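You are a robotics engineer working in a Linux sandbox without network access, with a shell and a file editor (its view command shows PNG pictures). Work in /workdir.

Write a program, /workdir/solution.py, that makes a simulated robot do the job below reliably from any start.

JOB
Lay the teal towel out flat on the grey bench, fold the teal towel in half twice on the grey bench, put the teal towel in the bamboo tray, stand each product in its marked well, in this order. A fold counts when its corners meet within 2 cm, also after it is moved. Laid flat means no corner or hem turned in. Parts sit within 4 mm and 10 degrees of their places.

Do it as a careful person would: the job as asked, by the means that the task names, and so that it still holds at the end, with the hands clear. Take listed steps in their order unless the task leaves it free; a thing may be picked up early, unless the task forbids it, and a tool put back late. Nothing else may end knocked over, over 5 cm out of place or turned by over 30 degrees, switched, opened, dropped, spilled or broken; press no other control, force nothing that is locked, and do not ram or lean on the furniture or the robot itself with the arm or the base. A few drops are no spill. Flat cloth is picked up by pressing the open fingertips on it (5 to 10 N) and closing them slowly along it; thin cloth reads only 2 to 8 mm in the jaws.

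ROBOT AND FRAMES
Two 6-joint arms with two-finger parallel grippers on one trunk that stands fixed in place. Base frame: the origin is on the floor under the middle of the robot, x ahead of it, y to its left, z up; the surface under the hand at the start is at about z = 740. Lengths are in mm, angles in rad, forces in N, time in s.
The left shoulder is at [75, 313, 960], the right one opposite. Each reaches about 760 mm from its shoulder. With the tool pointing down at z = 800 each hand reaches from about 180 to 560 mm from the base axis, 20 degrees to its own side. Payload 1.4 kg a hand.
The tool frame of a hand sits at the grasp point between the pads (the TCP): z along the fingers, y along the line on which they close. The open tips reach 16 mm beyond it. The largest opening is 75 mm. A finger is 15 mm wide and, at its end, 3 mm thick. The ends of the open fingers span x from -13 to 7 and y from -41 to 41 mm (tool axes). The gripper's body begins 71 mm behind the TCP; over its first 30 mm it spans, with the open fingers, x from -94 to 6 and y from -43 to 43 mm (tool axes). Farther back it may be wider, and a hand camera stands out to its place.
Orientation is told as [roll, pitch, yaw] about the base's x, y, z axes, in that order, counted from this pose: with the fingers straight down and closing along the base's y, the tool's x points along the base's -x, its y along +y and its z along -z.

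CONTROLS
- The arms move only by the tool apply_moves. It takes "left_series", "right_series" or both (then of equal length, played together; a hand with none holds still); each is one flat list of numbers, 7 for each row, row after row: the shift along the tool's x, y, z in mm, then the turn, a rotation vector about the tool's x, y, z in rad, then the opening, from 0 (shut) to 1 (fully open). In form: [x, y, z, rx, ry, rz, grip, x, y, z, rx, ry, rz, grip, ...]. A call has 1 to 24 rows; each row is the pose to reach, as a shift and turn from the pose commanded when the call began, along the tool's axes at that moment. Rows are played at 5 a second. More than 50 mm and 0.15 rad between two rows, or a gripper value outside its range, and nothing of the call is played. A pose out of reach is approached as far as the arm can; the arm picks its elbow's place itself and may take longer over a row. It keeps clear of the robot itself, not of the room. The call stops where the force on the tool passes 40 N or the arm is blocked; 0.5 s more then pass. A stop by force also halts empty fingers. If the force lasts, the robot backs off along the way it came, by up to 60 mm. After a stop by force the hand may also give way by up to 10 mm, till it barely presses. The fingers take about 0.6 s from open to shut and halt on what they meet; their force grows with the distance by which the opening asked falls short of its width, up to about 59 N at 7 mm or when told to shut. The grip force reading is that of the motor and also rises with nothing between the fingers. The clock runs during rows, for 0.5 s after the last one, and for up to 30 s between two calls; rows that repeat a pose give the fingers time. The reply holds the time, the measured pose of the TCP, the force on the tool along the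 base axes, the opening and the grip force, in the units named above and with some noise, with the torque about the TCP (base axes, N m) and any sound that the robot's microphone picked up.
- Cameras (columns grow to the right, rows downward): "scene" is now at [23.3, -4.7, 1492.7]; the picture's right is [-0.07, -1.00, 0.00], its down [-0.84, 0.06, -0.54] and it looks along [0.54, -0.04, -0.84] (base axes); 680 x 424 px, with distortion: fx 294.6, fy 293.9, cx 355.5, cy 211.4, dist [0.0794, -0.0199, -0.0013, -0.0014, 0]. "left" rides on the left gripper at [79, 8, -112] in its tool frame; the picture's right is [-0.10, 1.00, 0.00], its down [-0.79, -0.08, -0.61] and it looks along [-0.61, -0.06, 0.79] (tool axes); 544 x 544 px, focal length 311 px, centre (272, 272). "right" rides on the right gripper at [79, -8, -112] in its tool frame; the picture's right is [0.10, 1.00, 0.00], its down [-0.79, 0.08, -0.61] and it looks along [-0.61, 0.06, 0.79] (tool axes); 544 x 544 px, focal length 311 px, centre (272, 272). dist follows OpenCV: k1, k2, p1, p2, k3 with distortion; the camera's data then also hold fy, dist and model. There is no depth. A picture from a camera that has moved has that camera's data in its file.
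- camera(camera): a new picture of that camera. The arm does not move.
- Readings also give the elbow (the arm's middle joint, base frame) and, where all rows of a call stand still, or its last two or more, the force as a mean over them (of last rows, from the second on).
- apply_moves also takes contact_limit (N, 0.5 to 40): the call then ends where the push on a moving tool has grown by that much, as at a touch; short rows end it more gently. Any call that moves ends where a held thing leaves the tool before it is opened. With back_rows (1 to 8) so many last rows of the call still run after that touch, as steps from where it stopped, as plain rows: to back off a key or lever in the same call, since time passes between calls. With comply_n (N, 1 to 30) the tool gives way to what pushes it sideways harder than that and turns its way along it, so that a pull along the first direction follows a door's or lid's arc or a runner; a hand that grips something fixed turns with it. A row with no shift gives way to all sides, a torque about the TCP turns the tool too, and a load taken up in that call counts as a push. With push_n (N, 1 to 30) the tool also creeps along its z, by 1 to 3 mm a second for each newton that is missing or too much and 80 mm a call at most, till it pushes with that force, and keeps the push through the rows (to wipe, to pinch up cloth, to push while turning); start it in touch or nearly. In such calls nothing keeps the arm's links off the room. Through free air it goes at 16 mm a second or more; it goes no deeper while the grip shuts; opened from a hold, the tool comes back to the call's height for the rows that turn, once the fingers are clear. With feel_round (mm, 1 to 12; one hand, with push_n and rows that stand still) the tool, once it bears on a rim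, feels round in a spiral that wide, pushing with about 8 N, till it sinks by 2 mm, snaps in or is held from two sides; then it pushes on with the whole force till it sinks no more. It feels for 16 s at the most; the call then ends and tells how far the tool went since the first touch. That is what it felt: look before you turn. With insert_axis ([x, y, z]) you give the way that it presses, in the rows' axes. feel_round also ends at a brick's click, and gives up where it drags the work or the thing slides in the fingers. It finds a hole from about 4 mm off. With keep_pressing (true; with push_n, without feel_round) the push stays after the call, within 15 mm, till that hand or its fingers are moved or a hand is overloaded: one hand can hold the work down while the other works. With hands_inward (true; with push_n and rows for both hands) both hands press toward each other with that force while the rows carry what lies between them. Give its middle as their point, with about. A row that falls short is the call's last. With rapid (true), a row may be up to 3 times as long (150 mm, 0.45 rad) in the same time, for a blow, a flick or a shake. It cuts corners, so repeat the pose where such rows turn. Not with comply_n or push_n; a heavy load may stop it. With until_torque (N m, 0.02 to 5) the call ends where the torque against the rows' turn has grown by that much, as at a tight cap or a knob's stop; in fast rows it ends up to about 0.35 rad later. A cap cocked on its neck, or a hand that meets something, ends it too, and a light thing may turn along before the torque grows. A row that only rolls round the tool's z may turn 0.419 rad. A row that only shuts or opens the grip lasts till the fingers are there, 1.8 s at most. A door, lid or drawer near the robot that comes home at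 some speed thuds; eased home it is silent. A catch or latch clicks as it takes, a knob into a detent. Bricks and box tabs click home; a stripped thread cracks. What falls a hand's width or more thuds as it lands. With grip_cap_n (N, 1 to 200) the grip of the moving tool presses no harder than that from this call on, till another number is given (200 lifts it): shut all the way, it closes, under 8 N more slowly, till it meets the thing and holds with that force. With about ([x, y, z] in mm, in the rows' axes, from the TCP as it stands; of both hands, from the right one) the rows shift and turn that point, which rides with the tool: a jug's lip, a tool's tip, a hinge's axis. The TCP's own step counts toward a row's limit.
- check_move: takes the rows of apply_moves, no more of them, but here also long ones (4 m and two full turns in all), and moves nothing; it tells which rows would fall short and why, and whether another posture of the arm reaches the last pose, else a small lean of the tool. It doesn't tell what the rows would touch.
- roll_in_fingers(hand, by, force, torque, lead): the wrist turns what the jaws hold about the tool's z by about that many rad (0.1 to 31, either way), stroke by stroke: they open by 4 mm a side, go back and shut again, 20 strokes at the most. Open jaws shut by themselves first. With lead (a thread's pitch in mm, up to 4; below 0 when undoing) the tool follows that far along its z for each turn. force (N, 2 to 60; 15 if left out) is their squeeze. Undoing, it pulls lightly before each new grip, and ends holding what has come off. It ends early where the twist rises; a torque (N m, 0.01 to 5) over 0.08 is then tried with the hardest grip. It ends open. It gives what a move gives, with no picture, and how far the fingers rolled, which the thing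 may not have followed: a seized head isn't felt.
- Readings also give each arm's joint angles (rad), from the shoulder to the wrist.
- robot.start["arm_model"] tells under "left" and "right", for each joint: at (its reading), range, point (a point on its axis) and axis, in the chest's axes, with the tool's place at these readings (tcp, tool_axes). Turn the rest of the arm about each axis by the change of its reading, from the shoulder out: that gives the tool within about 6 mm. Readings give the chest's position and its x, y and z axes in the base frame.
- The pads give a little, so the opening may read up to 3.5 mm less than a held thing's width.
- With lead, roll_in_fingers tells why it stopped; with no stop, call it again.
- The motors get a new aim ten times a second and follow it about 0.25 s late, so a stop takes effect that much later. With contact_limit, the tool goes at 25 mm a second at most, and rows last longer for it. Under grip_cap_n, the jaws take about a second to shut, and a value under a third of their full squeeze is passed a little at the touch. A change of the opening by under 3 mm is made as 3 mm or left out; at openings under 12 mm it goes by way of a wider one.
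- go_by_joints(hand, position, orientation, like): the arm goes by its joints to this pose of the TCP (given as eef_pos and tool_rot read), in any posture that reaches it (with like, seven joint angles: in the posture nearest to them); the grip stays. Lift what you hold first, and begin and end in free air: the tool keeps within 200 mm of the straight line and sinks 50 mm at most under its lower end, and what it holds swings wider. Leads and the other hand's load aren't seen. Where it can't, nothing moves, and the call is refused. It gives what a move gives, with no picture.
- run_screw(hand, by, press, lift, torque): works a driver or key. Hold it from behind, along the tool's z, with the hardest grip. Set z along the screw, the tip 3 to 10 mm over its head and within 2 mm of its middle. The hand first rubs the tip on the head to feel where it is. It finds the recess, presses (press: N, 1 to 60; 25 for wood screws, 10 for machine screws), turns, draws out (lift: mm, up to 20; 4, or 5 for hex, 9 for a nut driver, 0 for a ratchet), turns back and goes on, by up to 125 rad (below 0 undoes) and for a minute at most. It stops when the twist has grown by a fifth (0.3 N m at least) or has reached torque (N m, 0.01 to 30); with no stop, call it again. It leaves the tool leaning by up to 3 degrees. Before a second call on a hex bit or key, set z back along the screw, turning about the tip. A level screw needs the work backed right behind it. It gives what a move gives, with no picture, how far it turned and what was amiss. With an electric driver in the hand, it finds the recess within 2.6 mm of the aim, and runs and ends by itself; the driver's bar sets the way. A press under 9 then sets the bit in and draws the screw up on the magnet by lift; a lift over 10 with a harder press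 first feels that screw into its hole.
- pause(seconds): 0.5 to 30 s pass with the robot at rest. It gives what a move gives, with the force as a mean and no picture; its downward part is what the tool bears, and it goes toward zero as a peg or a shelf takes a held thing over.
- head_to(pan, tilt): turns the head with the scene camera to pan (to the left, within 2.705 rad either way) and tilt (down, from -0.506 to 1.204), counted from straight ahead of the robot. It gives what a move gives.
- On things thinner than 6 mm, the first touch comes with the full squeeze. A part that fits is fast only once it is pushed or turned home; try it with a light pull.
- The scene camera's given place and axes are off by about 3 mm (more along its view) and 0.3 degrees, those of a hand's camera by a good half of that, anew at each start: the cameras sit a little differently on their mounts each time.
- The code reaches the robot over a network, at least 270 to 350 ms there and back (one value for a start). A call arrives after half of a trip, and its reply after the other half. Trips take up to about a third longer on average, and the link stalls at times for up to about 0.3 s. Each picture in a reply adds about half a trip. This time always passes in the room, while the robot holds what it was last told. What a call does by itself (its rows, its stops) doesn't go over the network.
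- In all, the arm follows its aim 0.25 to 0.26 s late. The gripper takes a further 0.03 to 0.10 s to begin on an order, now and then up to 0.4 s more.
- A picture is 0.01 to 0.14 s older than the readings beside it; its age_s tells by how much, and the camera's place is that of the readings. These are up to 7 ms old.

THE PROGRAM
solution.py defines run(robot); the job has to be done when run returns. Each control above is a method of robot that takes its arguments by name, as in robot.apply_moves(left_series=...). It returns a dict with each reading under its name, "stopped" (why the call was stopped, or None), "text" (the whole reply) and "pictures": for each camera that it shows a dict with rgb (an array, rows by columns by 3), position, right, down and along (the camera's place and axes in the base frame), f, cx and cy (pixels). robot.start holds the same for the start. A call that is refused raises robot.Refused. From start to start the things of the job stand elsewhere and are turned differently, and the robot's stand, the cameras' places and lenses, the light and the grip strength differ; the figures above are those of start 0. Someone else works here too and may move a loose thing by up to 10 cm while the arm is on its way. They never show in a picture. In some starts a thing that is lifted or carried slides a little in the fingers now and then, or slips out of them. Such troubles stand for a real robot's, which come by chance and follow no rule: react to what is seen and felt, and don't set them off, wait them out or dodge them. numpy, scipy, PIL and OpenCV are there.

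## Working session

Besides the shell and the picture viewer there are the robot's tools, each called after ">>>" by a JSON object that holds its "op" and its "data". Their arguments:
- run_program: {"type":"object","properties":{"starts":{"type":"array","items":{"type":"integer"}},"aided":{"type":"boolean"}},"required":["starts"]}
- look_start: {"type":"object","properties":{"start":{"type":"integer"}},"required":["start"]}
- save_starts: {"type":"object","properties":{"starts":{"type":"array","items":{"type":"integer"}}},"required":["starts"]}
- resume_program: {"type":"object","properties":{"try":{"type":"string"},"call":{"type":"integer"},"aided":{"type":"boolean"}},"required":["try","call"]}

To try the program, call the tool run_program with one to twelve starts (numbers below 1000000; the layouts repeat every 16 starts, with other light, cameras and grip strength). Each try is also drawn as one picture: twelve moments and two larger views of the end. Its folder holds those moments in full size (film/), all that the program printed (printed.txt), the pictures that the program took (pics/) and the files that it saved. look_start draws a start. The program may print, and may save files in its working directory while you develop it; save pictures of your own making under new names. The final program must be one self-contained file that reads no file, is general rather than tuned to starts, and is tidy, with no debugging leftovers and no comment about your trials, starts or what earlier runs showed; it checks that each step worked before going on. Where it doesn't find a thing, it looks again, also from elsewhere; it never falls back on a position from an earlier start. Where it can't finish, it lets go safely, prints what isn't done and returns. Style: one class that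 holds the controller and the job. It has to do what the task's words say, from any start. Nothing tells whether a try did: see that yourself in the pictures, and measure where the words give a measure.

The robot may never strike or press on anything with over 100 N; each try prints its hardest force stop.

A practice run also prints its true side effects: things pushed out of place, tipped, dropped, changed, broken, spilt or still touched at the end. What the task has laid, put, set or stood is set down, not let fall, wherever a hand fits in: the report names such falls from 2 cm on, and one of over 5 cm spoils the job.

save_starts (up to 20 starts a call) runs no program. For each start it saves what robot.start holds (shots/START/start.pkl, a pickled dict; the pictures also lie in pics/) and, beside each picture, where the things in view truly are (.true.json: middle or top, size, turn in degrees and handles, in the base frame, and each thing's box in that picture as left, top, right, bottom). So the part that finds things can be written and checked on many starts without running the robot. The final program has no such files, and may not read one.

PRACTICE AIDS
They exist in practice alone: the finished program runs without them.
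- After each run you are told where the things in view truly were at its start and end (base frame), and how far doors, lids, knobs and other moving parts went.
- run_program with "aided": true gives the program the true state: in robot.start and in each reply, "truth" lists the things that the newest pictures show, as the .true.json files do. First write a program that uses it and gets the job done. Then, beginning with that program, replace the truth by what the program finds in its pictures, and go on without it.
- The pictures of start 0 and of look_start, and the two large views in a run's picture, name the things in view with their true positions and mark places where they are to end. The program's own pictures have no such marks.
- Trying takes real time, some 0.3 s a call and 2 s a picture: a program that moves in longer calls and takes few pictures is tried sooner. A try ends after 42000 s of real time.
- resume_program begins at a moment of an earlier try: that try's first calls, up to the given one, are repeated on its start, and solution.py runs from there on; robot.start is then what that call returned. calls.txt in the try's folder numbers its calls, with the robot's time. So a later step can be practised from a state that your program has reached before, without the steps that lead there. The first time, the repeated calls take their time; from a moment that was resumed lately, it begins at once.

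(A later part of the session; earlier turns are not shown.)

```bash
cd /workdir; cat src/d_wares.py src/f_wares.py
```

```text
    # -------------------------------------------------------------- seeing the products
    # A product's pose is six numbers: its middle, and its axis from foot to cap.

    def likeness(self, view, name, blur):
        """A map of the view's edges (by their doubled angle) and of how much it has the colour of a product's cap."""
        if blur not in view:
            smooth = cv2.GaussianBlur(np.log(view["rgb"] + 0.1).astype("f4"), (0, 0), 0.8)
            smooth += smooth - smooth.mean(2, keepdims=True)  # steps in colour count double
            gx, gy = (cv2.Sobel(smooth, -1, i, 1 - i) / 8 for i in (1, 0))
            tensor = np.dstack([(gx * gx - gy * gy).sum(2), (2 * gx * gy).sum(2)])
            tensor /= (np.linalg.norm(tensor, axis=2, keepdims=True) + 0.02 ** 2) ** 0.8
            view[blur] = cv2.GaussianBlur(tensor * cv2.erode(view["clear"], None)[..., None], (0, 0), blur)
        off = np.linalg.norm(chroma(view["rgb"]) - chroma(SHAPES[name][3]), axis=2)
        colour = view["clear"] * (view["rgb"].max(2) > 0.3) / (1 + (off / 0.2) ** 4)
        return np.dstack([view[blur], cv2.GaussianBlur(colour, (0, 0), blur)]).astype("f4")

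    def product_scores(self, view, likeness, name, poses):
        """How well a view bears out each of these poses of a product."""
        points, directions, faces, inside = product_model(name)
        middles, axes = poses[:, :3], unit(poses[:, 3:])
        towards = unit(view["eye"] - middles)
        across = unit(np.cross(towards, axes))
        frames = np.stack([across, np.cross(axes, across), axes], 1)
        pixels, ahead, within = (project(view, middles[:, None] + own @ frames)
                                 for own in (points, points + 0.5 * directions, inside))
        dx, dy = np.moveaxis(ahead - pixels, -1, 0)
        length = np.hypot(dx, dy) + 1e-6
        edges = sample(likeness, pixels)
        strength = (edges[..., 0] * (dy * dy - dx * dx) - edges[..., 1] * 2 * dx * dy) / length ** 2
        weights = length * (faces * (towards * axes).sum(1, keepdims=True) >= 0)
        return (strength * weights).sum(1) / weights.sum(1) * (0.1 + sample(likeness, within)[..., 2].mean(1))

    def surface(self, points):
        """The height of the caddy or the bench under these points."""
        caddy = self.things["caddy"]
        own = placed((0, 0, -caddy[2]), points - at_height(caddy, 0))
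        return np.where((abs(own[:, :2]) < (100, 65)).all(1), CADDY_TOP, BENCH)

    def product_prior(self, name, poses):
        """How likely these poses of a product are in themselves: it is mostly upright, and never sunk in wood."""
        rise = unit(poses[:, 3:])[:, 2]
        in_well = (rise > 0.995) & (np.linalg.norm(poses[:, :3] - self.seat(name)[:3], axis=1) < 6)
        return np.where(in_well, 1.5 + (name in self.stood),
                        (underside(name, poses) > self.surface(poses[:, :3]) - 8) * (1 + 0.3 * (rise > 0.85)))

    def fit_product(self, views, name, poses, spreads):
        """From these first guesses, the product's pose that fits the views best, and its score in each view. The
        spreads are the sizes of the changes to try, round by round."""
        chance = np.random.default_rng(0)
        for spread in spreads:
            maps = [self.likeness(view, name, max(0.5, spread * (0.3 if view["camera"] == "scene" else 0.9)))
                    for view in views]
            for _ in range(3):
                scores = np.array([self.product_scores(view, likeness, name, poses)
                                   for view, likeness in zip(views, maps)])
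                order = np.argsort(-scores.sum(0) * self.product_prior(name, poses))
                best, score = poses[order[0]], scores[:, order[0]]
                cells = np.round(poses[order[:3000], :3] / (2 * spread))
                poses = poses[order[np.sort(np.unique(cells, axis=0, return_index=True)[1])[:int(6 + 10 * spread)]]]
                changes = chance.normal(0, spread, (len(poses) * 60, 6)) * np.repeat([1, 0.04], 3)
                changes[::3, 3:] = 0
                poses = np.r_[poses, np.tile(poses, (60, 1)) + changes * chance.uniform(0.2, 1, (len(changes), 1))]
        return np.r_[best[:3], unit(best[3:])], score

    def find_product(self, views, name):
        """Search the bench for a product that stands or lies; gives its pose and its score in each view."""
        radius, height = SHAPES[name][:2]
        spots = ground(240, 800, -200, 600, 0, 5).reshape(-1, 3)
        spots[:, 2] = self.surface(spots)
        guesses = np.array([np.c_[spots + middle * UP, np.tile(axis, (len(spots), 1))] for middle, axis in
                            [(6 + height / 2, UP)] + [(3 + radius, heading(angle)) for angle in range(0, 360, 20)]])
        caps = guesses[..., :3] + (height / 2 - 4) * guesses[..., 3:]
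        cues = np.array([sample(self.likeness(view, name, 4), project(view, caps)) for view in views])
        cue = (cues[..., 2] * np.linalg.norm(cues[..., :2], axis=-1) ** 0.5).sum(0)
        guesses = guesses.reshape(-1, 6)[np.argsort(-cue.ravel())[:20000]]
        known = [self.seat(name), self.products.get(name, guesses[0])]
        return self.fit_product(views, name, np.r_[known, guesses], (4, 2.5, 1.2))

    def refine_product(self, views, name, guess, freedom, spans):
        """Fit a product's outline to the views; the rows of freedom are the likely changes of the guessed pose.
        Gives the pose and the share of the outline that matches."""
        amounts = np.zeros(len(freedom))
        for span in spans:
            pose, system, slope, counts = guess + amounts @ freedom, np.eye(len(freedom)), amounts.copy(), np.zeros(2)
            for view in views:
                points, normals = product_outline(name, pose, view["eye"])
                spots = project(view, points)
                push = np.stack([project(view, points + 0.01 * d) - spots for d in np.eye(3)], 1) / 0.01
                across = unit((normals[..., None] * push).sum(1))
                pixels, found, visible = self.trace(view, spots, across, span)
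                error, push = ((spots - pixels) * across).sum(1), (push * across[:, None]).sum(2)
                jacobian = np.c_[push, push * ((points - pose[:3]) @ pose[3:])[:, None]] @ freedom.T
                weight = found * (1 + (error / (0.5 * span)) ** 2) ** -2 / (0.6 * span) ** 2
                system += jacobian.T @ (jacobian * weight[:, None])
                slope += jacobian.T @ (weight * error)
                counts += (found & (abs(error) < 0.8)).sum(), visible.sum()
            amounts -= np.linalg.solve(system, slope)
        pose = guess + amounts @ freedom
        return np.r_[pose[:3], unit(pose[3:])], counts[0] / (counts[1] + 40)

    def see_product(self, view, name, guess, freedom, reach):
        """The best outline fit from first guesses up to reach mm beside this one, as the camera sees it."""
        across = unit(np.cross(view["eye"] - guess[:3], guess[3:]))
        along = unit(np.cross(view["eye"] - guess[:3], across))
        guesses = [np.r_[guess[:3] + a * across + b * along, guess[3:]]
                   for a in np.arange(-reach[0], reach[0] + 1, 6) for b in np.arange(-reach[1], reach[1] + 1, 4)]
        pose, _ = max((self.refine_product([view], name, start, freedom, (8, 6, 4, 3, 2)) for start in guesses),
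                      key=lambda fit: fit[1] - np.linalg.norm(fit[0] - guess) / 200)
        return self.refine_product([view], name, np.r_[pose[:3], guess[3:]], freedom, (3, 2, 2, 2))

    def see_caddy(self, view):
        """Fit the caddy to a close view, in which the products hide a part of it. Tells whether it was found."""
        rim = np.array([heading(angle) for angle in range(0, 360, 30)])
        for name, pose in self.products.items():
            radius, height = SHAPES[name][:2]
            points = np.r_[(radius + 2) * rim - height / 2 * UP, (radius + 2) * rim + (height / 2 + 2) * UP]
            points = pose[:3] + points @ swing(UP, pose[3:]).T
            if ((points - view["eye"]) @ view["axes"][:, 2]).min() > 10:
                cv2.fillConvexPoly(view["clear"], cv2.convexHull(project(view, points).astype("i4")), 0)
        start = self.things["caddy"]
        for shift in sorted(product(range(-12, 13, 6), repeat=2), key=np.linalg.norm):
            self.things["caddy"], view["slack"] = start + [*shift, 0], np.zeros(6)
            self.aim_camera(view)
            view["share"] = self.fit([view], ["caddy"], (8, 8, 5, 3, 2), slack=3)[0]
            if view["share"] > 0.6:
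                return True
        self.things["caddy"] = start
        return False

    # -------------------------------------------------------------- planning for the products

    def seat(self, name):
        """The pose of a product that stands in its well."""
        return np.r_[placed(self.things["caddy"], (*WELLS[name][:2], WELL_FLOOR + SHAPES[name][1] / 2)), UP]

    def seated(self, name):
        off = self.products[name] - self.seat(name)
        return np.hypot(*off[:2]) < 7 and off[2] < 8 and np.linalg.norm(off[3:]) < 0.15

    def grasp(self, name, pose, spin, tilt):
        """The hand's pose on a product, tilted against the product's axis and spun about it."""
        radius, height = SHAPES[name][:2]
        towards = bearing(pose[3:] if pose[5] < 0.7 else pose[:3] - arm_base("left"))
        R = swing(UP, pose[3:]) @ facing(towards + spin, tilt)
        p = pose[:3] + (max(32, height - 30) - height / 2) * pose[3:]
        lowest = p[2] + (hand_balls(2 * radius + 18)[:12, :3] @ R[2]).min()
        return p + max(0, max(BENCH, underside(name, pose)) + 4 - lowest) * UP, R

    def clearances(self, name, pose, tilts, others):
        """For each tilt and spin of the hand on a product: how clear it is of each of the other (name, pose) and,
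        last, of the furniture and the arm's own limits. Beyond 15 mm the plainer grasp is the better one."""
        table = np.full((len(tilts), len(SPINS), len(others) + 1), -99.0)
        balls = hand_balls(2 * SHAPES[name][0] + 18)
        caddy = self.things["caddy"]
        for (i, tilt), (k, spin) in product(enumerate(tilts), enumerate(SPINS)):
            p, R = self.grasp(name, pose, spin, tilt)
            if arm_joints("left", p, R)[3] < -8 or abs(R[2, 1]) > np.hypot(*pose[3:5]) * pose[5] + 0.05:
                continue
            points = balls[:, :3] @ R.T + p
            outside = abs(placed((0, 0, -caddy[2]), points - at_height(caddy, BENCH))) - (100, 65, CADDY_TOP - BENCH)
            distances = []
            for other, other_pose in others:
                along = (points - other_pose[:3]) @ other_pose[3:]
                across = np.linalg.norm(points - other_pose[:3] - along[:, None] * other_pose[3:], axis=1)
                distances.append(np.hypot((abs(along) - SHAPES[other][1] / 2).clip(0),
                                          (across - SHAPES[other][0]).clip(0)) + 99 * (other == name))
            distances.append(np.minimum(np.linalg.norm(outside.clip(0), axis=1), points[:, 2] - BENCH - 8)
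                             + 15 * (np.arange(len(balls)) < 24))  # the fingers' ends have to get close
            clear = (np.array(distances) - balls[:, 3]).min(1)
            table[i, k] = np.minimum(clear, min(15, 1.5 * self.room("left", p, R))) - (1 - R[0, 0] ** 2) - abs(tilt) / 30
        return table

    def plan(self, names):
        """The next of these products to take, in the order that keeps the hand clearest to the end: that clearance,
        the product, and the grasp's spin and tilt."""
        others = [(name, pose) for name in SHAPES for pose in (self.products[name], self.seat(name))]
        tables = {name: [self.clearances(name, pose, TILTS, others) for pose in (self.products[name], self.seat(name))]
                  for name in names}

        @cache
        def best(waiting):
            there = [*((name in names and name not in waiting) == bool(i % 2) for i, (name, _) in enumerate(others)), True]
            options = []
            for name in waiting:
                pick, place = (table[..., there].min(2) for table in tables[name])
                clear = np.minimum(pick.max(1), place.max(1))
                rest = best(waiting - {name})[0] if len(waiting) > 1 else 0
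                options.append((np.exp(-clear.max() / 4) + rest, clear.max(), name,
                                SPINS[pick[clear.argmax()].argmax()], TILTS[clear.argmax()]))
            return min(options)

        return best(frozenset(names))[1:]
```

```bash
cd /workdir; cat src/g_place.py; cat dev/dbg.py dev/build.py dev/x14.py
```

```text
    def destination(self, name, tilt, direct):
        """The pose in which a product held at this tilt is put down, the hand's orientation there, and whether that
        is directly in its well. If not, it is a free spot from which the product can be taken anew."""
        def clear(pose, tilts):
            return self.clearances(name, pose, tilts, list(self.products.items())).min(2)

        radius, height = SHAPES[name][:2]
        pose = self.seat(name)
        direct = direct and clear(pose, [tilt]).max() > TIGHT - 3
        if not direct:
            spot = max(((x, self.lane + y) for x in (380, 450) for y in (70, 10)), key=lambda spot: min(
                120, *(np.linalg.norm(other[:2] - spot) for other in self.products.values())))
            onward = clear(pose, TILTS).max(1)
            poses = [np.r_[spot, BENCH + radius, heading(angle)] for angle in range(0, 360, 30)]
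            pose = max([np.r_[spot, BENCH + height / 2, UP]] + poses, key=lambda pose: min(
                clear(pose, [tilt]).max(), np.minimum(clear(pose, TILTS).max(1), onward).max()))
        return pose, self.grasp(name, pose, SPINS[clear(pose, [tilt]).argmax()], tilt)[1], direct

    # -------------------------------------------------------------- handling the products

    def view_from(self, target, index):
        """The left hand camera's picture of a target from one of three sides."""
        far = np.linalg.norm((target - arm_base("left"))[:2]) > 480
        self.travel({"left": self.viewpoint("left", target, *(FAR_VIEWS if far else NEAR_VIEWS)[index])}, opening=OPEN)
        return self.look("left")

    def survey_products(self):
        """Find the caddy and the products, each product in two pictures of the left hand's camera if possible."""
        views = [self.survey(["caddy"])]
        loose = [self.products[name] if self.products else self.find_product(views, name)[0]
                 for name in SHAPES if name not in self.stood]
        if loose:
            views += [self.view_from(np.median(loose, 0)[:3], i) for i in range(3)]
        for i in range(3):
            views.append(self.view_from(at_height(self.things["caddy"], CADDY_TOP), i))
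            if self.products:
                self.see_caddy(views[-1])
        if not self.products:
            self.robot.p('RECAL', self.fit(views, FURNITURE, (14, 8, 5, 3, 2, 2), ["left"]).round(2).tolist())
        for name in SHAPES:
            pose, scores = self.find_product(views, name)
            for i in range(3):
                if (scores[1:] > 0.12).sum() >= 2 - (name in self.stood):
                    break
                views.append(self.view_from(pose[:3], i))
                pose, scores = self.find_product(views, name)
            self.products[name] = righted(pose)
            self.stood.discard(name)
            if self.seated(name) and scores[1:].max() > 0.12:
                self.stood.add(name)
            self.robot.found(name, pose, scores)

    def lower(self, point, goal, tolerance):
        """Bring a point that rides with the left hand down to a goal. Friction holds the joints back alike whenever
        they arrive from above, so each correction is a new descent. Tells whether nothing was in the way."""
        for _ in range(5):
            p, R = self.pose("left")
            error = goal - p - R @ point
            if np.linalg.norm(error * [1, 1, 0.25]) < tolerance:
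                break
            if np.linalg.norm(self.aim("left")[0] - p) > 18 or not self.move(
                    {"left": [self.aim("left", error + 18 * UP), self.aim("left", error)]}, step=10):
                return False
        return True

    def sight(self, name, reach):
        """Correct the pose of the product that is about to be taken. Tells whether it was found there."""
        view, guess = self.look("left"), self.products[name]
        freedom = np.diag([5, 5, 1.5 + 3.5 * guess[5], 0.1, 0.1, 0.02])
        pose, score = self.see_product(view, name, guess, freedom[:3] if guess[5] == 1 else freedom, (reach, reach))
        if score < 0.4:  # it may lean more than it seemed to
            near = guess + np.random.default_rng(0).normal(size=(3000, 6)) @ freedom * 1.2
            other = self.see_product(view, name, self.fit_product([view], name, near, (2.5, 1.2))[0], freedom, (0, 0))
            if other[1] > max(0.4, score + 0.1):
                pose, score = other
        self.robot.p('SIGHT', name, pose - guess, round(score, 2))
        if score > 0.27:
            self.products[name] = righted(pose)
        return score > 0.27

    def grips(self, name):
        """Whether the fingers are shut on the product's body."""
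        return self.holds("left") and abs(self.gap("left") + 1.2 - 2 * SHAPES[name][0]) < 3

    def pick(self, name, spin, tilt):
        """Take a product and lift it. Gives its pose in the tool's frame, or None if the hand stays empty."""
        radius, height = SHAPES[name][:2]
        p, R = self.grasp(name, self.products[name], spin, tilt)
        above = self.products[name][2] + max(radius, height / 2 * self.products[name][5]) - p[2] + 25
        if not self.travel({"left": (p + above * UP, R)}, opening=2 * radius + 18):
            return None
        if not self.sight(name, 12) or self.seated(name):
            return None
        p, R = self.grasp(name, self.products[name], spin, tilt)
        self.move({"left": [(p + (above - 4) * UP, R)]}, rest=0)
        for check in (True, False):
            if not self.lower(np.zeros(3), p, 1.8) or check and not self.sight(name, 0):
                return None
            p = self.grasp(name, self.products[name], spin, tilt)[0]
        self.play({"left": [(*self.aim("left"), 0)] * 4}, grip_cap_n=GRIP)
        held = in_tool(self.pose("left"), self.products[name]) * [1, 0, 1, 1, 0, 1]
        self.taken_at = self.aim("left")
        if self.grips(name):
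            self.shift(["left"], 60 * UP, step=12)
        if self.grips(name):
            return held
        self.set_down(self.taken_at)
        return None

    def set_down(self, pose):
        """Lower the left hand towards a pose till what it holds comes to rest, and let go."""
        if self.holds("left"):
            p, R = pose
            if np.linalg.norm((self.aim("left")[0] - p)[:2]) > 8:
                self.travel({"left": (p + 65 * UP, R)}, step=30)
            while p[2] - 10 < self.aim("left")[0][2] > self.pose("left")[0][2] - 9:
                if not self.shift(["left"], -6 * UP, step=3):
                    break
        self.set_opening(["left"], min(OPEN, self.gap("left") + 19))

    def see_held(self, view, name, held):
        """How a product lies in the fingers now, in the tool's frame; it may have slid or swung in them."""
        p, R = view["tool"]
        guess = in_base((p, R), held)
        pivot = np.r_[np.cross(R[:, 1], guess[:3] - p), np.cross(R[:, 1], guess[3:])]
        best = (None, -1)
        for angle in (0, 0.15, -0.15, 0.3, -0.3):
            freedom = np.r_[np.c_[R.T * [[4], [1.5], [4]], np.zeros((3, 3))], [pivot * (0.06 if angle else 0.015)],
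                            [np.r_[0, 0, 0, R[:, 1] / 100]]]
            pose, score = self.see_product(view, name, in_base((p, turn(angle * R[:, 1]) @ R), held), freedom, (0, 12))
            best = max(best, (pose, score - 0.06 * bool(angle)), key=lambda fit: fit[1])
        self.products[name] = best[0]
        self.robot.p('HELD', in_tool((p, R), best[0]) - held, round(best[1], 2))
        return in_tool((p, R), best[0])

    def approach(self, name, held, aside):
        """Bring the held product to just above its well, by the camera. Gives its pose in the tool's frame and the
        point that its foot is aimed at, or None for that if something has changed and it has to begin again."""
        for above in (20, 3):
            view = self.look("left")
            before, held = held, self.see_held(view, name, held)
            if not self.see_caddy(view):
                self.survey(["caddy"])
                return held, None
            if np.linalg.norm(held[3:] - before[3:]) > 0.06:
                return held, None
            if above == 3 and np.linalg.norm(held - before) < 3:
                held = (held + before) / 2
            foot = held[:3] - SHAPES[name][1] / 2 * held[3:]
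            (p, R), (seen_p, seen_R) = self.pose("left"), view["tool"]
            well = at_height(self.seat(name), CADDY_TOP)
            self.robot.note(name, seen_p + seen_R @ foot - well, seen_R @ held[3:], held, view["share"], view["slack"])
            well += p + R @ foot - seen_p - seen_R @ foot + placed((0, 0, bearing(-R[:, 0])), (*aside, 0))
            if not self.lower(foot, well + above * UP, 0.6 if above == 3 else 2.5):
                return held, None
        return held, well

    def place(self, name, held):
        """Stand the held product in its well, or else set it down elsewhere. Tells whether it is in the well."""
        for aside in ((0, 0), (0, 0), (1.8, 0), (-1.8, 0), (0, 1.5), (0, -1.5), (3.5, 0), (-3.5, 0), None):
            pose, R, direct = self.destination(name, np.degrees(np.arctan2(-held[3], -held[5])), bool(aside))
            if not direct:
                self.taken_at = pose[:3] - R @ held[:3], R
                break
            self.travel({"left": (pose[:3] - R @ held[:3] + 58 * UP, R)}, step=30)
            if not self.grips(name):
                break
            held, well = self.approach(name, held, aside)
            if well is not None:
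                self.robot.note(name)
                self.shift(["left"], -20 * UP, step=3)
                depth = well[2] - underside(name, in_base(self.pose("left"), held))
                self.robot.p('DEPTH', depth)
                if depth > 8 and self.grips(name):
                    self.set_opening(["left"], 2 * SHAPES[name][0] + 18)
                    self.products[name] = self.seat(name)
                    self.stood.add(name)
                    return True
        self.set_down(self.taken_at)
        self.products[name] = in_base(self.taken_at, held)
        return False

    def stand_products(self):
        """Stand every product in its well."""
        tries = dict.fromkeys(SHAPES, 0)
        while True:
            self.survey_products()
            if len(self.stood) == len(SHAPES):
                return
            waiting = [name for name in SHAPES if name not in self.stood and tries[name] < 7]
            if not waiting:
                raise Unfinished("not in its well: " + ", ".join(name for name in SHAPES if name not in self.stood))
            placed_well = True
            while waiting and placed_well:
                clear, name, spin, tilt = self.plan(waiting)
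                if clear < TIGHT:
                    table = self.clearances(name, self.products[name], ANY_TILTS, list(self.products.items())).min(2)
                    clear, tilt, spin = table.max(), ANY_TILTS[table.max(1).argmax()], SPINS[table.max(0).argmax()]
                self.robot.p('PLAN', name, clear, spin, tilt)
                tries[name] += 1
                waiting.remove(name)
                if clear > TIGHT - 10:
                    held = self.pick(name, spin, tilt)
                    placed_well = held is not None and self.place(name, held)
                    self.shift(["left"], 70 * UP, step=15)
                    self.robot.done(name, tilt, placed_well)

import pickle, time, traceback
np.set_printoptions(suppress=True,linewidth=220,precision=1)
class Spy:
    def __init__(s,robot): s.r=robot; s.start=robot.start; s.Refused=robot.Refused; s.log=[]; s.n=0; s.truth={}; s.job=None; s.out=open('out.txt','w'); s.states={}; s.t0=time.time()
    def p(s,*a): print(*a,file=s.out,flush=True)
    def __getattr__(s,name):
        def f(**k):
            import sys
            fr=sys._getframe(1); where=[]
            while fr and len(where)<7: where.append(fr.f_code.co_name); fr=fr.f_back
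            where=[w for w in where if w not in('play','move','f','run','main','<module>','<dictcomp>','<listcomp>')][:3]
            r=getattr(s.r,name)(**k); s.n+=1; j=s.job
            s.log.append((name,k,r,j and pickle.dumps((j.errors,j.mounts,j.things,j.products)),where,s.n))
            for t in r.get('truth',[]): s.truth[t['name']]=t
            if name=='camera':
                t={t['name']:t for t in r.get('truth',[])}.get('teal towel')
                s.p(s.n,'cam',k['camera'],'/'.join(where),*([np.array(t['own_corners']).astype(int).tolist(),t['top_z'],t['lies_open']] if t and SHOW_TOWEL else []))
            if name=='apply_moves' and j:
                old=j.reading; j.reading=r
                x=[l for l in r['text'].split('\n') if l and not l.startswith(('left_','right_','clock','chest','head','left joints','right joints','stops so far'))]
                for h in HANDS:
                    if h+'_series' in k:
                        p,R=j.pose(h); q,Q=j.aim(h)
                        s.p(s.n,r['clock'],'/'.join(where),h[0],'tips',j.tips(h),'err',p-q,np.degrees(rotvec(R@Q.T)),'F',r[h+'_contact_force'],'gap',r[h+'_finger_gap'])
                if x: s.p('     >>',x)
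                j.reading=old
            return r
        return f
    def mark(s,tag):
        j=s.job; s.states[tag]=(s.n,pickle.dumps({k:v for k,v in j.__dict__.items() if k!='robot'})); s.p('==== MARK',tag,s.n,j.reading.get('clock'),round(time.time()-s.t0))
    def save(s):
        pickle.dump((s.start,s.log),open('log.pkl','wb')); pickle.dump(s.states,open('states.pkl','wb'))
SHOW_TOWEL=True
def run(robot):
    spy=Spy(robot); global STATE; STATE=None
    if STATES and robot.start.get('clock',1)>0:
        def far(st):
            r=pickle.loads(st[1])['reading']
            if 'left_eef_pos' in robot.start: return sum(np.abs(np.array(r[k])-robot.start[k]).sum() for k in('left_eef_pos','right_eef_pos','clock'))
            return np.abs(np.array(next(iter(robot.start['pictures'].values()))['position'])-pickle.loads(st[1]).get('_eye',0)).sum()
        STATE=min(STATES,key=far); spy.p('RESUME',STATE[2],far(STATE),list(robot.start)[:8])
    if STATE:
        j=Job.__new__(Job); j.__dict__.update(pickle.loads(STATE[1])); j.robot=spy; spy.n=STATE[0]
    else: j=Job(spy)
    spy.job=j
    try: main(j,spy)
    except Exception as e: print('EXC',repr(e)[:150]); spy.p(traceback.format_exc())
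    spy.save()
"build.py EXPERIMENT [RUNPREFIX MARK] -> solution.py"
import sys,glob,pickle
src=''.join(open(f).read() for f in sorted(glob.glob('/workdir/src/*.py')))
if len(sys.argv)>1:
    S=[]
    for pre,mark in zip(sys.argv[2::2],sys.argv[3::2]):
        for d in sorted(glob.glob(f'/workdir/runs/{pre}*')):
            try: st=pickle.load(open(d+'/states.pkl','rb')).get(mark)
            except Exception: continue
            if st:
                calls={int(l.split()[0]):l for l in open(d+'/calls.txt') if l[0].isdigit()}; n=st[0]
                while 'camera' in calls.get(n,''): n-=1
                S.append((n,st[1],d.split('/')[-1])); print(d.split('/')[-1],n,end='; ')
    src+=f'\nSTATES={S!r}\n'+open('/workdir/dev/dbg.py').read()+open(f'/workdir/dev/{sys.argv[1]}.py').read()
compile(src,'s','exec'); open('/workdir/solution.py','w').write(src)
SHOW_TOWEL=False
def tru(s,name):
    t=next(t for k,t in s.truth.items() if 'small '+name in k); c=s.truth['facial caddy']
    return np.array(t['centre'])-placed([*c['centre'][:2],c['yaw']],(*WELLS[name][:2],CADDY_TOP+SHAPES[name][1]/2)),t['tilt']
def hooks(j,s):
    def note(name,off=None,axis=None,held=None,share=None,slack=None):
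        t,tilt=tru(s,name)
        if off is None: s.p('PLUNGE',t,tilt); s.__dict__['tries']=s.__dict__.get('tries',0)+1; return
        mid=off+SHAPES[name][1]/2*(axis-UP)
        s.p('NOTE',name,'foot',off,'true',t,'ERR',mid-t,'tilt',round(np.degrees(np.arccos(min(1,axis[2]))),1),tilt,'held',held[:3],round(share,2),slack[:3],np.degrees(slack[3:]),j.things['caddy'])
    def found(name,pose,scores):
        t=next(t for k,t in s.truth.items() if 'small '+name in k)
        s.p('FOUND',name,pose[:3]-t['centre'],round(np.degrees(np.arccos(pose[5]))),t['tilt'],scores.round(2).tolist())
    def done(name,tilt,ok):
        t,a=tru(s,name); good=abs(t[2]+14)<2 and a<5
        print(name[:2],s.__dict__.pop('tries',0),*([] if ok and good else [ok,t.round(),a]),end='|'); s.mark('done '+name)
        if j.reading['clock']>620: raise RuntimeError('long')
    s.__dict__.update(note=note,found=found,done=done)
def main(j,s):
    hooks(j,s)
    if not STATE:
        s.p('cal',j.calibrate().round(2).tolist(),j.things); j.lane=j.find_lane(j.overlook()); s.mark('cal')
    j.stand_products(); j.park(); print('END',int(j.reading['clock']))
```

```bash
cd /workdir; cat src/e_cloth.py; cat dev/x10.py; cat dev/x12.py
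```

```text
    # -------------------------------------------------------------- handling the towel

    def find_lane(self, view):
        """The middle of the free strip of bench between the tray and the goods."""
        grid = ground(200, 565, -500, 450, BENCH + 8, 2)
        red, _, blue = np.moveaxis(sample(view["rgb"], project(view, grid)), -1, 0)
        wooden = grid[(red > 1.5 * blue + 0.1).sum(1) > 2, 0, 1]
        right = placed(self.things["tray"], [(x, y, 0) for x in (-120, 120) for y in (-120, 120)])[:, 1].max()
        left = wooden[wooden > right + 100].min(initial=450)
        margin = min(175, (left - right) / 2)
        return np.clip(-60, right + margin, left - margin)

    def pinch_pose(self, hand, point, yaws):
        """The tool's orientation, of these yaws, for a pinch at a point, and its merit; below zero it won't do."""
        options = [(min(self.room(hand, *by_tips(point + lift * UP, facing(yaw, tilt))) for lift in (-10, 70))
                    - 2, yaw, tilt) for yaw in yaws for tilt in (0, 10, -10, 20, -20, 30, -30, 40)]
        room, yaw, tilt = max(options, key=lambda o: min(o[0], 8) - abs(o[2]) / 10 - 3 * yaws.index(o[1]))
        return facing(yaw, tilt), room

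    def press(self, spots, opening, depth=14):
        """Set the fingertips down on the cloth, each hand at its (point, rotation), and press with some 8 N."""
        self.move({hand: [by_tips(p + 14 * UP, R)] for hand, (p, R) in spots.items()}, opening=opening)
        self.move({hand: [by_tips(p + at_height(p - self.tips(hand), -depth), R)] for hand, (p, R) in spots.items()},
                  step=8)

    def pinch(self, spots, opening, depth=14, sweeps=None):
        """Press the open fingers on the cloth and close them slowly along it. With a sweep (direction, roll) the
        leading finger stays where it is, and the hand rolls on so that the other one keeps down on the bench."""
        self.press(spots, opening, depth)
        pressed = {hand: self.aim(hand) for hand in spots}

        def row(hand, index, gap):
            p, R = pressed[hand]
            direction, roll = sweeps[hand] if sweeps else (np.zeros(3), 0)
            closed = (opening - max(gap, 6)) / 2
            share = min(1, (opening / max(gap, 6) - 1) / (opening / 20 - 1))
            tips = p + TIP * R[:, 2] + closed * direction - 0.6 * (index % 2) * UP
            return *by_tips(tips, leaning(R, bearing(direction), share * roll)), gap

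        for _ in range(4):
            if self.play({hand: [row(hand, i, gap) for i, gap in enumerate(
                    [*np.linspace(self.opening[hand], min(13, self.opening[hand]), 13)[1:], 0, 0])] for hand in spots}):
                break
            self.opening.update({hand: self.gap(hand) * (self.gap(hand) > 13) for hand in spots})
            self.move({hand: [row(hand, 0, self.gap(hand))[:2]] for hand in spots}, step=8)

    def holds(self, hand):
        return self.opening[hand] == 0 and self.gap(hand) > 1.2

    def set_opening(self, hands, opening):
        self.play({hand: [(*self.aim(hand), opening)] for hand in hands})

    def rise(self, hands, by=50):
        """Lift the hands, also where a first call ends because the fingers turn out to be empty."""
        tops = [{hand: (self.tips(hand) + by * UP, self.aim(hand)[1]) for hand in hands}]
        return self.carry(tops, step=25, rest=0) or self.carry(tops, step=25, rest=0)

    def drape(self, stations, **options):
        """Carry the cloth through stations. Tells whether the hands got there and still hold it."""
        return self.carry(stations, **options) and all(self.holds(hand) for hand in stations[0])

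    def let_go(self, hands=HANDS, opening=45):
        self.set_opening(hands, opening)
        self.rise(hands, 60)
        self.park(hands)

    def take_corner(self, hand, corner, grips):
        """Pinch a corner, seen as (point, inward bearing, merit), and lift it a little. Gives the grip that held."""
        point, inward, _ = corner
        for attempt, (inset, aside, twist, opening) in enumerate(grips):
            def spot():
                place = point + inset * heading(inward) - aside * SIDE[hand] * heading(inward + 90)
                return place, *self.pinch_pose(hand, place, [inward + twist * SIDE[hand]])

            place, R, room = spot()
            if room < 0:
                continue
            if self.pose(hand)[0][2] < 830:
                self.move({hand: [by_tips(place + 75 * UP, R)]}, opening=OPEN)
            else:
                self.travel({hand: by_tips(place + 75 * UP, R)}, opening=OPEN)
            near = [c for c in self.towel_corners(self.look(hand))
                    if np.linalg.norm(c[0] - point) < 25 and abs(wrapped(c[1] - inward)) < 30]
            if not near:
                return None
            point, inward, _ = near[0]
            self.pinch({hand: spot()[:2]}, opening)
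            self.rise([hand], 45)
            if self.holds(hand):
                return twist
        return None

    def spread(self, corners, shake):
        """Take the towel by two corners, let it hang and lay it down again; with shake it first hangs by one."""
        first = max(corners, key=lambda c: c[2] - abs(wrapped(c[1] - 10)) / 12)
        flip = 180 * (abs(wrapped(first[1] - 35)) > 100)
        twists = {"right": self.take_corner("right", first, [(24, 0, flip, 42), (33, 0, flip, 50), (40, 0, flip, 62)])}
        if twists["right"] is None:
            return self.let_go(["right"])
        way = [(300, -110, 845, 38, 0), (305, -169, 795, 60, 25)]
        if shake:
            spot = self.tips("right")
            way[:1] = [(spot[0], spot[1] - self.lane, 900, 30, 10), (470, 30, 1100, 45, 45), (420, -20, 960, 50, 25)]
        held = self.drape([{"right": (np.array([x, self.lane + y, z]), facing(yaw, tilt))}
                           for x, y, z, yaw, tilt in way], step=30)

        def adjacent(corner):
            """How much a corner looks like the other end of a hem that leads to the right hand."""
            hem = self.tips("right") - corner[0]
            twist = wrapped(corner[1] - bearing(hem))
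            return (corner[2] - 0.4 * min(abs(twist - 45), abs(twist + 45) + 15)
                    - max(0, abs(np.linalg.norm(hem) - 265) - 45) / 3)

        second = max(self.towel_corners(self.look("scene")), key=adjacent, default=None) if held else None
        if second:
            flip = 180 * (abs(wrapped(second[1] + 35)) > 100)
            grips = [(28, 14, 45, 42), (28, 14, 45, 46), (33, 0, 0, 54)] if not flip else [(26, 0, 180, 44)] * 2
            twists["left"] = self.take_corner("left", second, grips)
        if twists.get("left") is None:
            self.carry([{"right": (at_height(self.tips("right"), CLOTH + 10), self.aim("right")[1])}], step=20)
            return self.let_go()
        half = np.clip(np.linalg.norm(self.tips("left") - self.tips("right")) / 2 - 3, 105, 130)

        def hem(x, z, reach):
            return {hand: (np.array([x, self.lane + half * SIDE[hand], z]),
                           leaning(leaning(facing((twists[hand] % 180 * 0.9 - 52) * SIDE[hand]), -90 * SIDE[hand], 17),
                                   0, reach)) for hand in HANDS}

        self.carry([hem(330, 880, 10), hem(450, 1025, 25), hem(530, 1045, 38)], step=30)
        self.lay_down([hem(440, 890, 20), hem(325, 778, 5), hem(275, 757, -5), hem(250, 753, -12), hem(250, 741, -12)])

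    def lay_down(self, stations):
        """Lay the hanging towel down along stations, also if one hand has lost it, and let go."""
        if not self.carry(stations, step=20):
            self.carry(stations[1:], step=20)
        self.let_go()

    def redrape(self, quad):
        """Lift the towel by its far corners till it hangs, and lay it down away from the robot."""
        across = unit(quad[2] - quad[1])
        along = np.cross(UP, across)
        holding = self.take_edge({"right": (quad[1], along, across), "left": (quad[2], along, -across)}, 1)
        if holding is None:
            return self.let_go()
        half = (TOWEL - sum(inset for inset, _ in holding.values())) / 2 - 6

        def hem(x, z):
            return {hand: (np.array([x, self.lane + half * SIDE[hand], z]), facing(-90 * SIDE[hand])) for hand in HANDS}

        self.carry([hem(470, 830), hem(370, 1030), hem(275, 1050)], step=30)
        self.lay_down([hem(330, 920), hem(440, 800), hem(495, 762), hem(505, 750)])

    def smooth(self, quad):
        """Draw the two near corners towards the robot and apart, with the shut fingers pressing on them."""
        spots, ends = {}, {}
        for hand, corner in (("right", quad[0]), ("left", quad[3])):
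            R = leaning(leaning(facing(-60 * SIDE[hand]), -90 * SIDE[hand], 10), 0, -8)
            spots[hand] = corner + 28 * unit(quad.mean(0) - corner), R
            ends[hand] = by_tips((225, self.lane + 141 * SIDE[hand], CLOTH - 13), R)
        if self.travel({hand: by_tips(p + 50 * UP, R) for hand, (p, R) in spots.items()}, opening=0):
            self.press(spots, 0, 12)
            self.move({hand: [pose] for hand, pose in ends.items()}, step=10)
            self.rise(HANDS, 60)

    def lay_flat(self):
        """Get the towel to lie flat in the lane, with four free corners. Gives those."""
        smoothed = spreads = redrapes = 0
        for _ in range(20):
            view = self.overlook()
            quad, sides, area = self.towel_quad(view)
            corners = self.towel_corners(view)
            free = [any(np.linalg.norm(point - q) < 15 and abs(wrapped(inward - bearing(quad.mean(0) - q))) < 25
                        and merit > 0 for point, inward, merit in corners) for q in quad]
            self.robot.p('FLAT', round(area, 3), sides.round(), free, quad[[0, 3], :2].round().tolist())
            in_lane = (abs(quad[[0, 3], :2] - [(220, self.lane - 157), (220, self.lane + 157)]) < 35).all()
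            if area > 0.955 and all(free) and sides.min() > 290 and in_lane:
                return quad
            if area > 0.85 and smoothed < 1 + all(free):
                smoothed += 1
                self.smooth(quad)
                continue
            smoothed = 0
            if area > 0.6 and free[1] and free[2] and min(sides[3], 290) < sides[1] < 335 and redrapes <= spreads:
                self.redrape(quad)
                redrapes += 1
            elif corners:
                self.spread(corners, spreads > 0 and area < 0.7)
                spreads += 1
        raise Unfinished("the towel won't lie flat")

    def take_edge(self, grips, layers):
        """Pinch and raise corners that lie in so many layers; a grip is (corner, along, across), two directions into
        the cloth, and the fingers close along the first. Gives each hand's way across and its tilt, or None."""
        back, across_by, opening, roll, more_roll, least_tilt = PINCHES[layers]
        holding = {}

        def sweep(hand, p, R):
            along = grips[hand][1]
            tips = p + TIP * R[:, 2] + opening / 2 * along
            return along, next((angle for angle in range(more_roll, 0, -2)
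                                if self.room(hand, *by_tips(tips, leaning(R, bearing(along), angle))) > 1), 0)

        def spot(hand, height):
            corner, along, across = grips[hand]
            point = at_height(corner + back * along + across_by * across, BENCH + 4.5 * layers)
            for tilt in range(least_tilt, 41, 5):
                R = leaning(facing(bearing(across), tilt), bearing(along), roll)
                if self.room(hand, *by_tips(point, R)) > 3:
                    break
            return point + height * UP, R

        if not self.travel(self.station({hand: spot(hand, 60) for hand in grips}), opening=OPEN):
            return None
        for _ in range(3):
            empty = [hand for hand in grips if hand not in holding]
            for hand in empty:
                corner, along, across = grips[hand]
                grips[hand] = self.towel_end(self.look(hand), corner, -along, across, 4.5 * layers), along, across
                if grips[hand][0] is None:
                    return None
            poses = {hand: self.eased(hand, *spot(hand, 0)) for hand in empty}
            self.pinch({hand: (p + TIP * R[:, 2], R) for hand, (p, R) in poses.items()}, opening,
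                       14 + 4 * (layers == 4), {hand: sweep(hand, *pose) for hand, pose in poses.items()})
            self.robot.p('SWEEP', {hand: sweep(hand, *pose)[1] for hand, pose in poses.items()})
            taken = {hand: ((self.tips(hand) - grips[hand][0]) @ grips[hand][2],
                            np.degrees(np.arcsin(poses[hand][1][:, 2] @ grips[hand][2]))) for hand in empty}
            self.rise(empty, 28)
            holding.update({hand: taken[hand] for hand in empty if self.holds(hand)})
            if len(holding) == len(grips):
                return holding
            self.shift([hand for hand in empty if hand not in holding], 30 * UP, opening=OPEN)
            back, opening, roll = back + 2, min(OPEN, opening + 6), roll + 3
        return None

    def fold(self, quad, layers):
        """Fold the far edge onto the near one. Tells whether the hands held it all the way."""
        along = unit(quad[0] + quad[3] - quad[1] - quad[2])
        across = {hand: SIDE[hand] * np.cross(UP, along) for hand in HANDS}
        holding = self.take_edge({"right": (quad[1], along, across["right"]),
                                  "left": (quad[2], along, across["left"])}, layers)
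        if holding is None:
            self.let_go()
            return False
        drawn = max(0, 280 - quad[[0, 3], 0].mean())  # the rising hands draw the towel off the robot
        ends = {"right": quad[0] - drawn * along, "left": quad[3] - drawn * along}
        span = np.linalg.norm(self.tips("left") - self.tips("right"))

        def station(before, height, trail):
            tips = {hand: at_height(ends[hand] - (short + before) * along + (holding[hand][0] + inwards) * across[hand],
                                    BENCH + 7 * layers + height) for hand, (short, inwards) in FOLDS[layers].items()}
            strain = max(0, np.linalg.norm(tips["left"] - tips["right"]) - span - 4)
            return {hand: (tips[hand] + strain / 2 * across[hand],
                           leaning(facing(bearing(across[hand]), holding[hand][1]), bearing(-along), trail))
                    for hand in HANDS}

        # The way down is steep, so that the flap doesn't drag the towel along, and ends with the hem lying flat.
        held = True
        for way in ([(200, 80, 0), (178, 152, 0), (135, 122, 0), (95, 94, 0), (60, 70, 0)], [(25, 40, 20)],
                    [(11, 22, 35), (0, 9, 40)]):
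            if not self.drape([station(*place) for place in way], step=12):
                held = False
                self.carry([station(25, 40, 20), station(0, 12, 30)], step=12)
                break
            seen = {hand: self.towel_end(self.look(hand), ends[hand], along, across[hand], 4.5 * layers)
                    for hand in HANDS}
            moved = {hand: corner - ends[hand] for hand, corner in seen.items() if corner is not None}
            for hand in HANDS:
                ends[hand] = ends[hand] + moved.get(hand, sum(moved.values()))
                if hand in moved: self.robot.p('W', hand, ends[hand], None, (self.tips(hand) - ends[hand]).round(), np.round(holding[hand]))
        aside = {hand: self.aim(hand)[1][:, 1] * np.sign(self.aim(hand)[1][2, 1]) for hand in HANDS}
        self.play({hand: [(*self.aim(hand, (gap - 5) / 2 * aside[hand]), gap) for gap in (12, 20, 28, 36, 44, 44)]
                   for hand in HANDS})
        self.carry([station(-4, 27, 34), station(-18, 42, 26), station(-18, 90, 10)], step=10)
        return held

    def slide(self, hand, start, end):
        """Press the open fingers on the folded towel and slide it over the bench; start and end are (point, yaw)."""
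        self.travel(self.station({hand: (start[0] + 45 * UP, facing(start[1]))}), opening=OPEN)
        self.press({hand: (start[0], facing(start[1]))}, OPEN, 9)
        z = self.aim(hand)[0][2] - TIP
        self.carry([{hand: (at_height(start[0] + share * (end[0] - start[0]), z),
                            facing(start[1] + share * (end[1] - start[1])))} for share in (0.25, 0.5, 0.75, 1)], step=12)
        self.rise([hand], 60)

    def stroke(self, quad):
        """Hold the stack down where its creases meet and stroke its top layer out towards the loose corners."""
        out = unit(quad[0] - quad[2])
        middle = at_height(quad.mean(0), BENCH + 20)
        pin = middle - 62 * out, leaning(facing(-45), bearing(out), 20)
        R = leaning(facing(45), bearing(-out), 25)
        self.travel(self.station({"left": (pin[0] + 40 * UP, pin[1]), "right": (middle + 15 * out + 40 * UP, R)}), opening=24)
        self.press({"left": pin}, 24, 22)
        self.carry([{"right": (at_height(p, BENCH + z), R)} for p, z in
                    ((middle + 15 * out, 30), (middle + 20 * out, 13), (quad[0], 13), (quad[0] + 25 * out, 30))], step=8)
        self.rise(HANDS, 50)

    def put_in_tray(self, quad):
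        """Take the stack by the middle of its crease, which faces the tray, and draw it over the rim."""
        along, across = unit(quad[3] - quad[0]), unit(quad[1] - quad[0])
        holding = self.take_edge({"right": (quad[0], along, across)}, 4)
        if holding is None:
            self.let_go(["right"])
            return False
        tray = self.things["tray"]
        yaw = (tray[2] + 45) % 90 - 45

        def station(back, z):
            return {"right": (at_height(tray, z) + back * heading(yaw + 90) + (holding["right"][0] - 78) * heading(yaw),
                              leaning(facing(yaw), yaw + 90, 36))}

        ok = self.drape([{"right": (at_height(self.tips("right"), 790), self.aim("right")[1])},
                         station(110, 815), station(-25, 805), station(-50, 765)], step=12)
        self.let_go(["right"], 55)
        return ok
def tw(j,s,tag,n=1):
    v=j.overlook(); t=s.truth['teal towel']; c=np.array(t['own_corners']); q,L,a=j.towel_quad(v,n); s.mark(tag)
    L=L.astype(int).tolist()
    if tag=='smooth': print(tag,t['lies_open'],round(a,2),int(j.reading['clock']),end=' | '); return q,a
    if tag in('f1','turned'):
        k=min(((0,1,3,2),(0,3,1,2)),key=lambda k:np.linalg.norm(c[k[0]]-c[k[1]]))
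        x=[(c[k[1]]-c[k[0]]).astype(int).tolist(),(c[k[3]]-c[k[2]]).astype(int).tolist()]
    else:
        c=c[np.argsort(c[:,2])[::-1]]; x=(c-c[3])[[2,1,0]].astype(int).tolist()+[int(np.linalg.norm(c[:,None,:2]-c[:,:2],axis=-1).max())]
    print(tag,str(x).replace(' ',''),end=' | '); return q,a
def main(j,s):
    stage=STAGE
    if not STATE:
        s.p('cal',j.calibrate().round(2).tolist(),j.things); j.lane=j.find_lane(j.overlook()); s.p('lane',j.lane); s.mark('cal')
    if stage<1: j.lay_flat()
    if stage<2:
        q,a=tw(j,s,'smooth')
        if not j.fold(q,1): print('nofold')
    if stage<3:
        q,a=tw(j,s,'f1',2)
        if a>.6: return
        c=at_height(q.mean(0),749); a=bearing(q[2]+q[3]-q[0]-q[1])-90; j.slide('right',(c,a-10),(np.array([348,j.lane,749.]),88))
    if stage<4:
        q,a=tw(j,s,'turned',2)
        if not j.fold(q,2): print('nofold')
    q,a=tw(j,s,'f2',3)
    if a>.32: return
    j.stroke(q); q,a=tw(j,s,'stroked',3)
    c=at_height(q.mean(0),758); a=bearing(q[1]+q[2]-q[0]-q[3]); j.slide('right',(c,a+80),(np.array([365,j.lane+15,758.]),-10)); q,a=tw(j,s,'rot',3)
    j.put_in_tray(q); tw(j,s,'tray',4)
STAGE=0
TRAY=1
def offs(s,tag,yaw):
    c=np.array(s.truth['teal towel']['own_corners'])[ORDER]; d=(c[1:]-c[0])[:,:2]@np.array([heading(yaw)[:2],heading(yaw+90)[:2]]).T
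    print(tag,str(d.round().astype(int).tolist()).replace(' ',''),int(np.linalg.norm(c[:,None,:2]-c[:,:2],axis=-1).max()),end=' | ')
def main(j,s):
    global ORDER
    q,_,_=j.towel_quad(j.overlook(),3); ORDER=np.argsort(np.array(s.truth['teal towel']['own_corners'])[:,2]); offs(s,'start',0)
    if ROT:
        c=at_height(q.mean(0),758); a=bearing(q[1]+q[2]-q[0]-q[3]); j.slide('right',(c,a+35-ROT/2),(np.array([365,j.lane+15,758.]),35+ROT/2)); q,_,_=j.towel_quad(j.overlook(),3); offs(s,'rot',0)
    PINCHES[4]=PIN
    along, across = unit(q[3] - q[0]), unit(q[1] - q[0])
    h=j.take_edge({"right": (q[0], along, across)}, 4); offs(s,'rise',0)
    tray = j.things["tray"]; yaw = (tray[2] + 45) % 90 - 45; p0=j.tips('right')
    for w in WAY:
        if w[0]=='h': st=[(at_height(p0+w[1]*along,w[2]),leaning(facing(bearing(across)),bearing(along),w[3]))]
        else: st=[(at_height(tray, z) + back * heading(yaw + 90) + (h["right"][0] - 78) * heading(yaw), leaning(facing(yaw), yaw + 90, lean)) for back,z,lean in w]
        j.drape([{'right':x} for x in st],step=12); offs(s,'',0 if w[0]=='h' else yaw)
    j.let_go(['right'],55); j.overlook(); offs(s,'end',yaw)
    if SQ:
        q,_,_=j.towel_quad(j.look('scene'),3); u,v=heading(yaw+90),heading(yaw+180); T=at_height(tray,0)
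        c=np.array(s.truth['teal towel']['own_corners']); du=114-((c-T)@u).max(); dv=114-((c-T)@v).max(); print(round(du),round(dv))
        p=at_height(q.mean(0),764)-SQ[0]*u; R=facing(yaw-90)
        j.travel(j.station({'right':(p+45*UP,R)}),opening=OPEN); j.press({'right':(p,R)},OPEN,9); z=j.aim('right')[0][2]-TIP
        for a,b in SQ[1]:
            j.carry([{'right':(at_height(p+(du+a)*u+(dv+b)*v,z),R)}],step=6); offs(s,'push',yaw)
        j.rise(['right'],60); offs(s,'up',yaw); j.robot.pause(seconds=3); j.overlook(); offs(s,'end',yaw)
WAY=[('h',10,835,0),[(130,850,0)],[(45,860,0)],[(8,850,0)],[(-15,820,10)],[(-35,790,20),(-45,765,25)]]
ROT=-90
PIN=(18,76,66,14,22,0)
SQ=None
```

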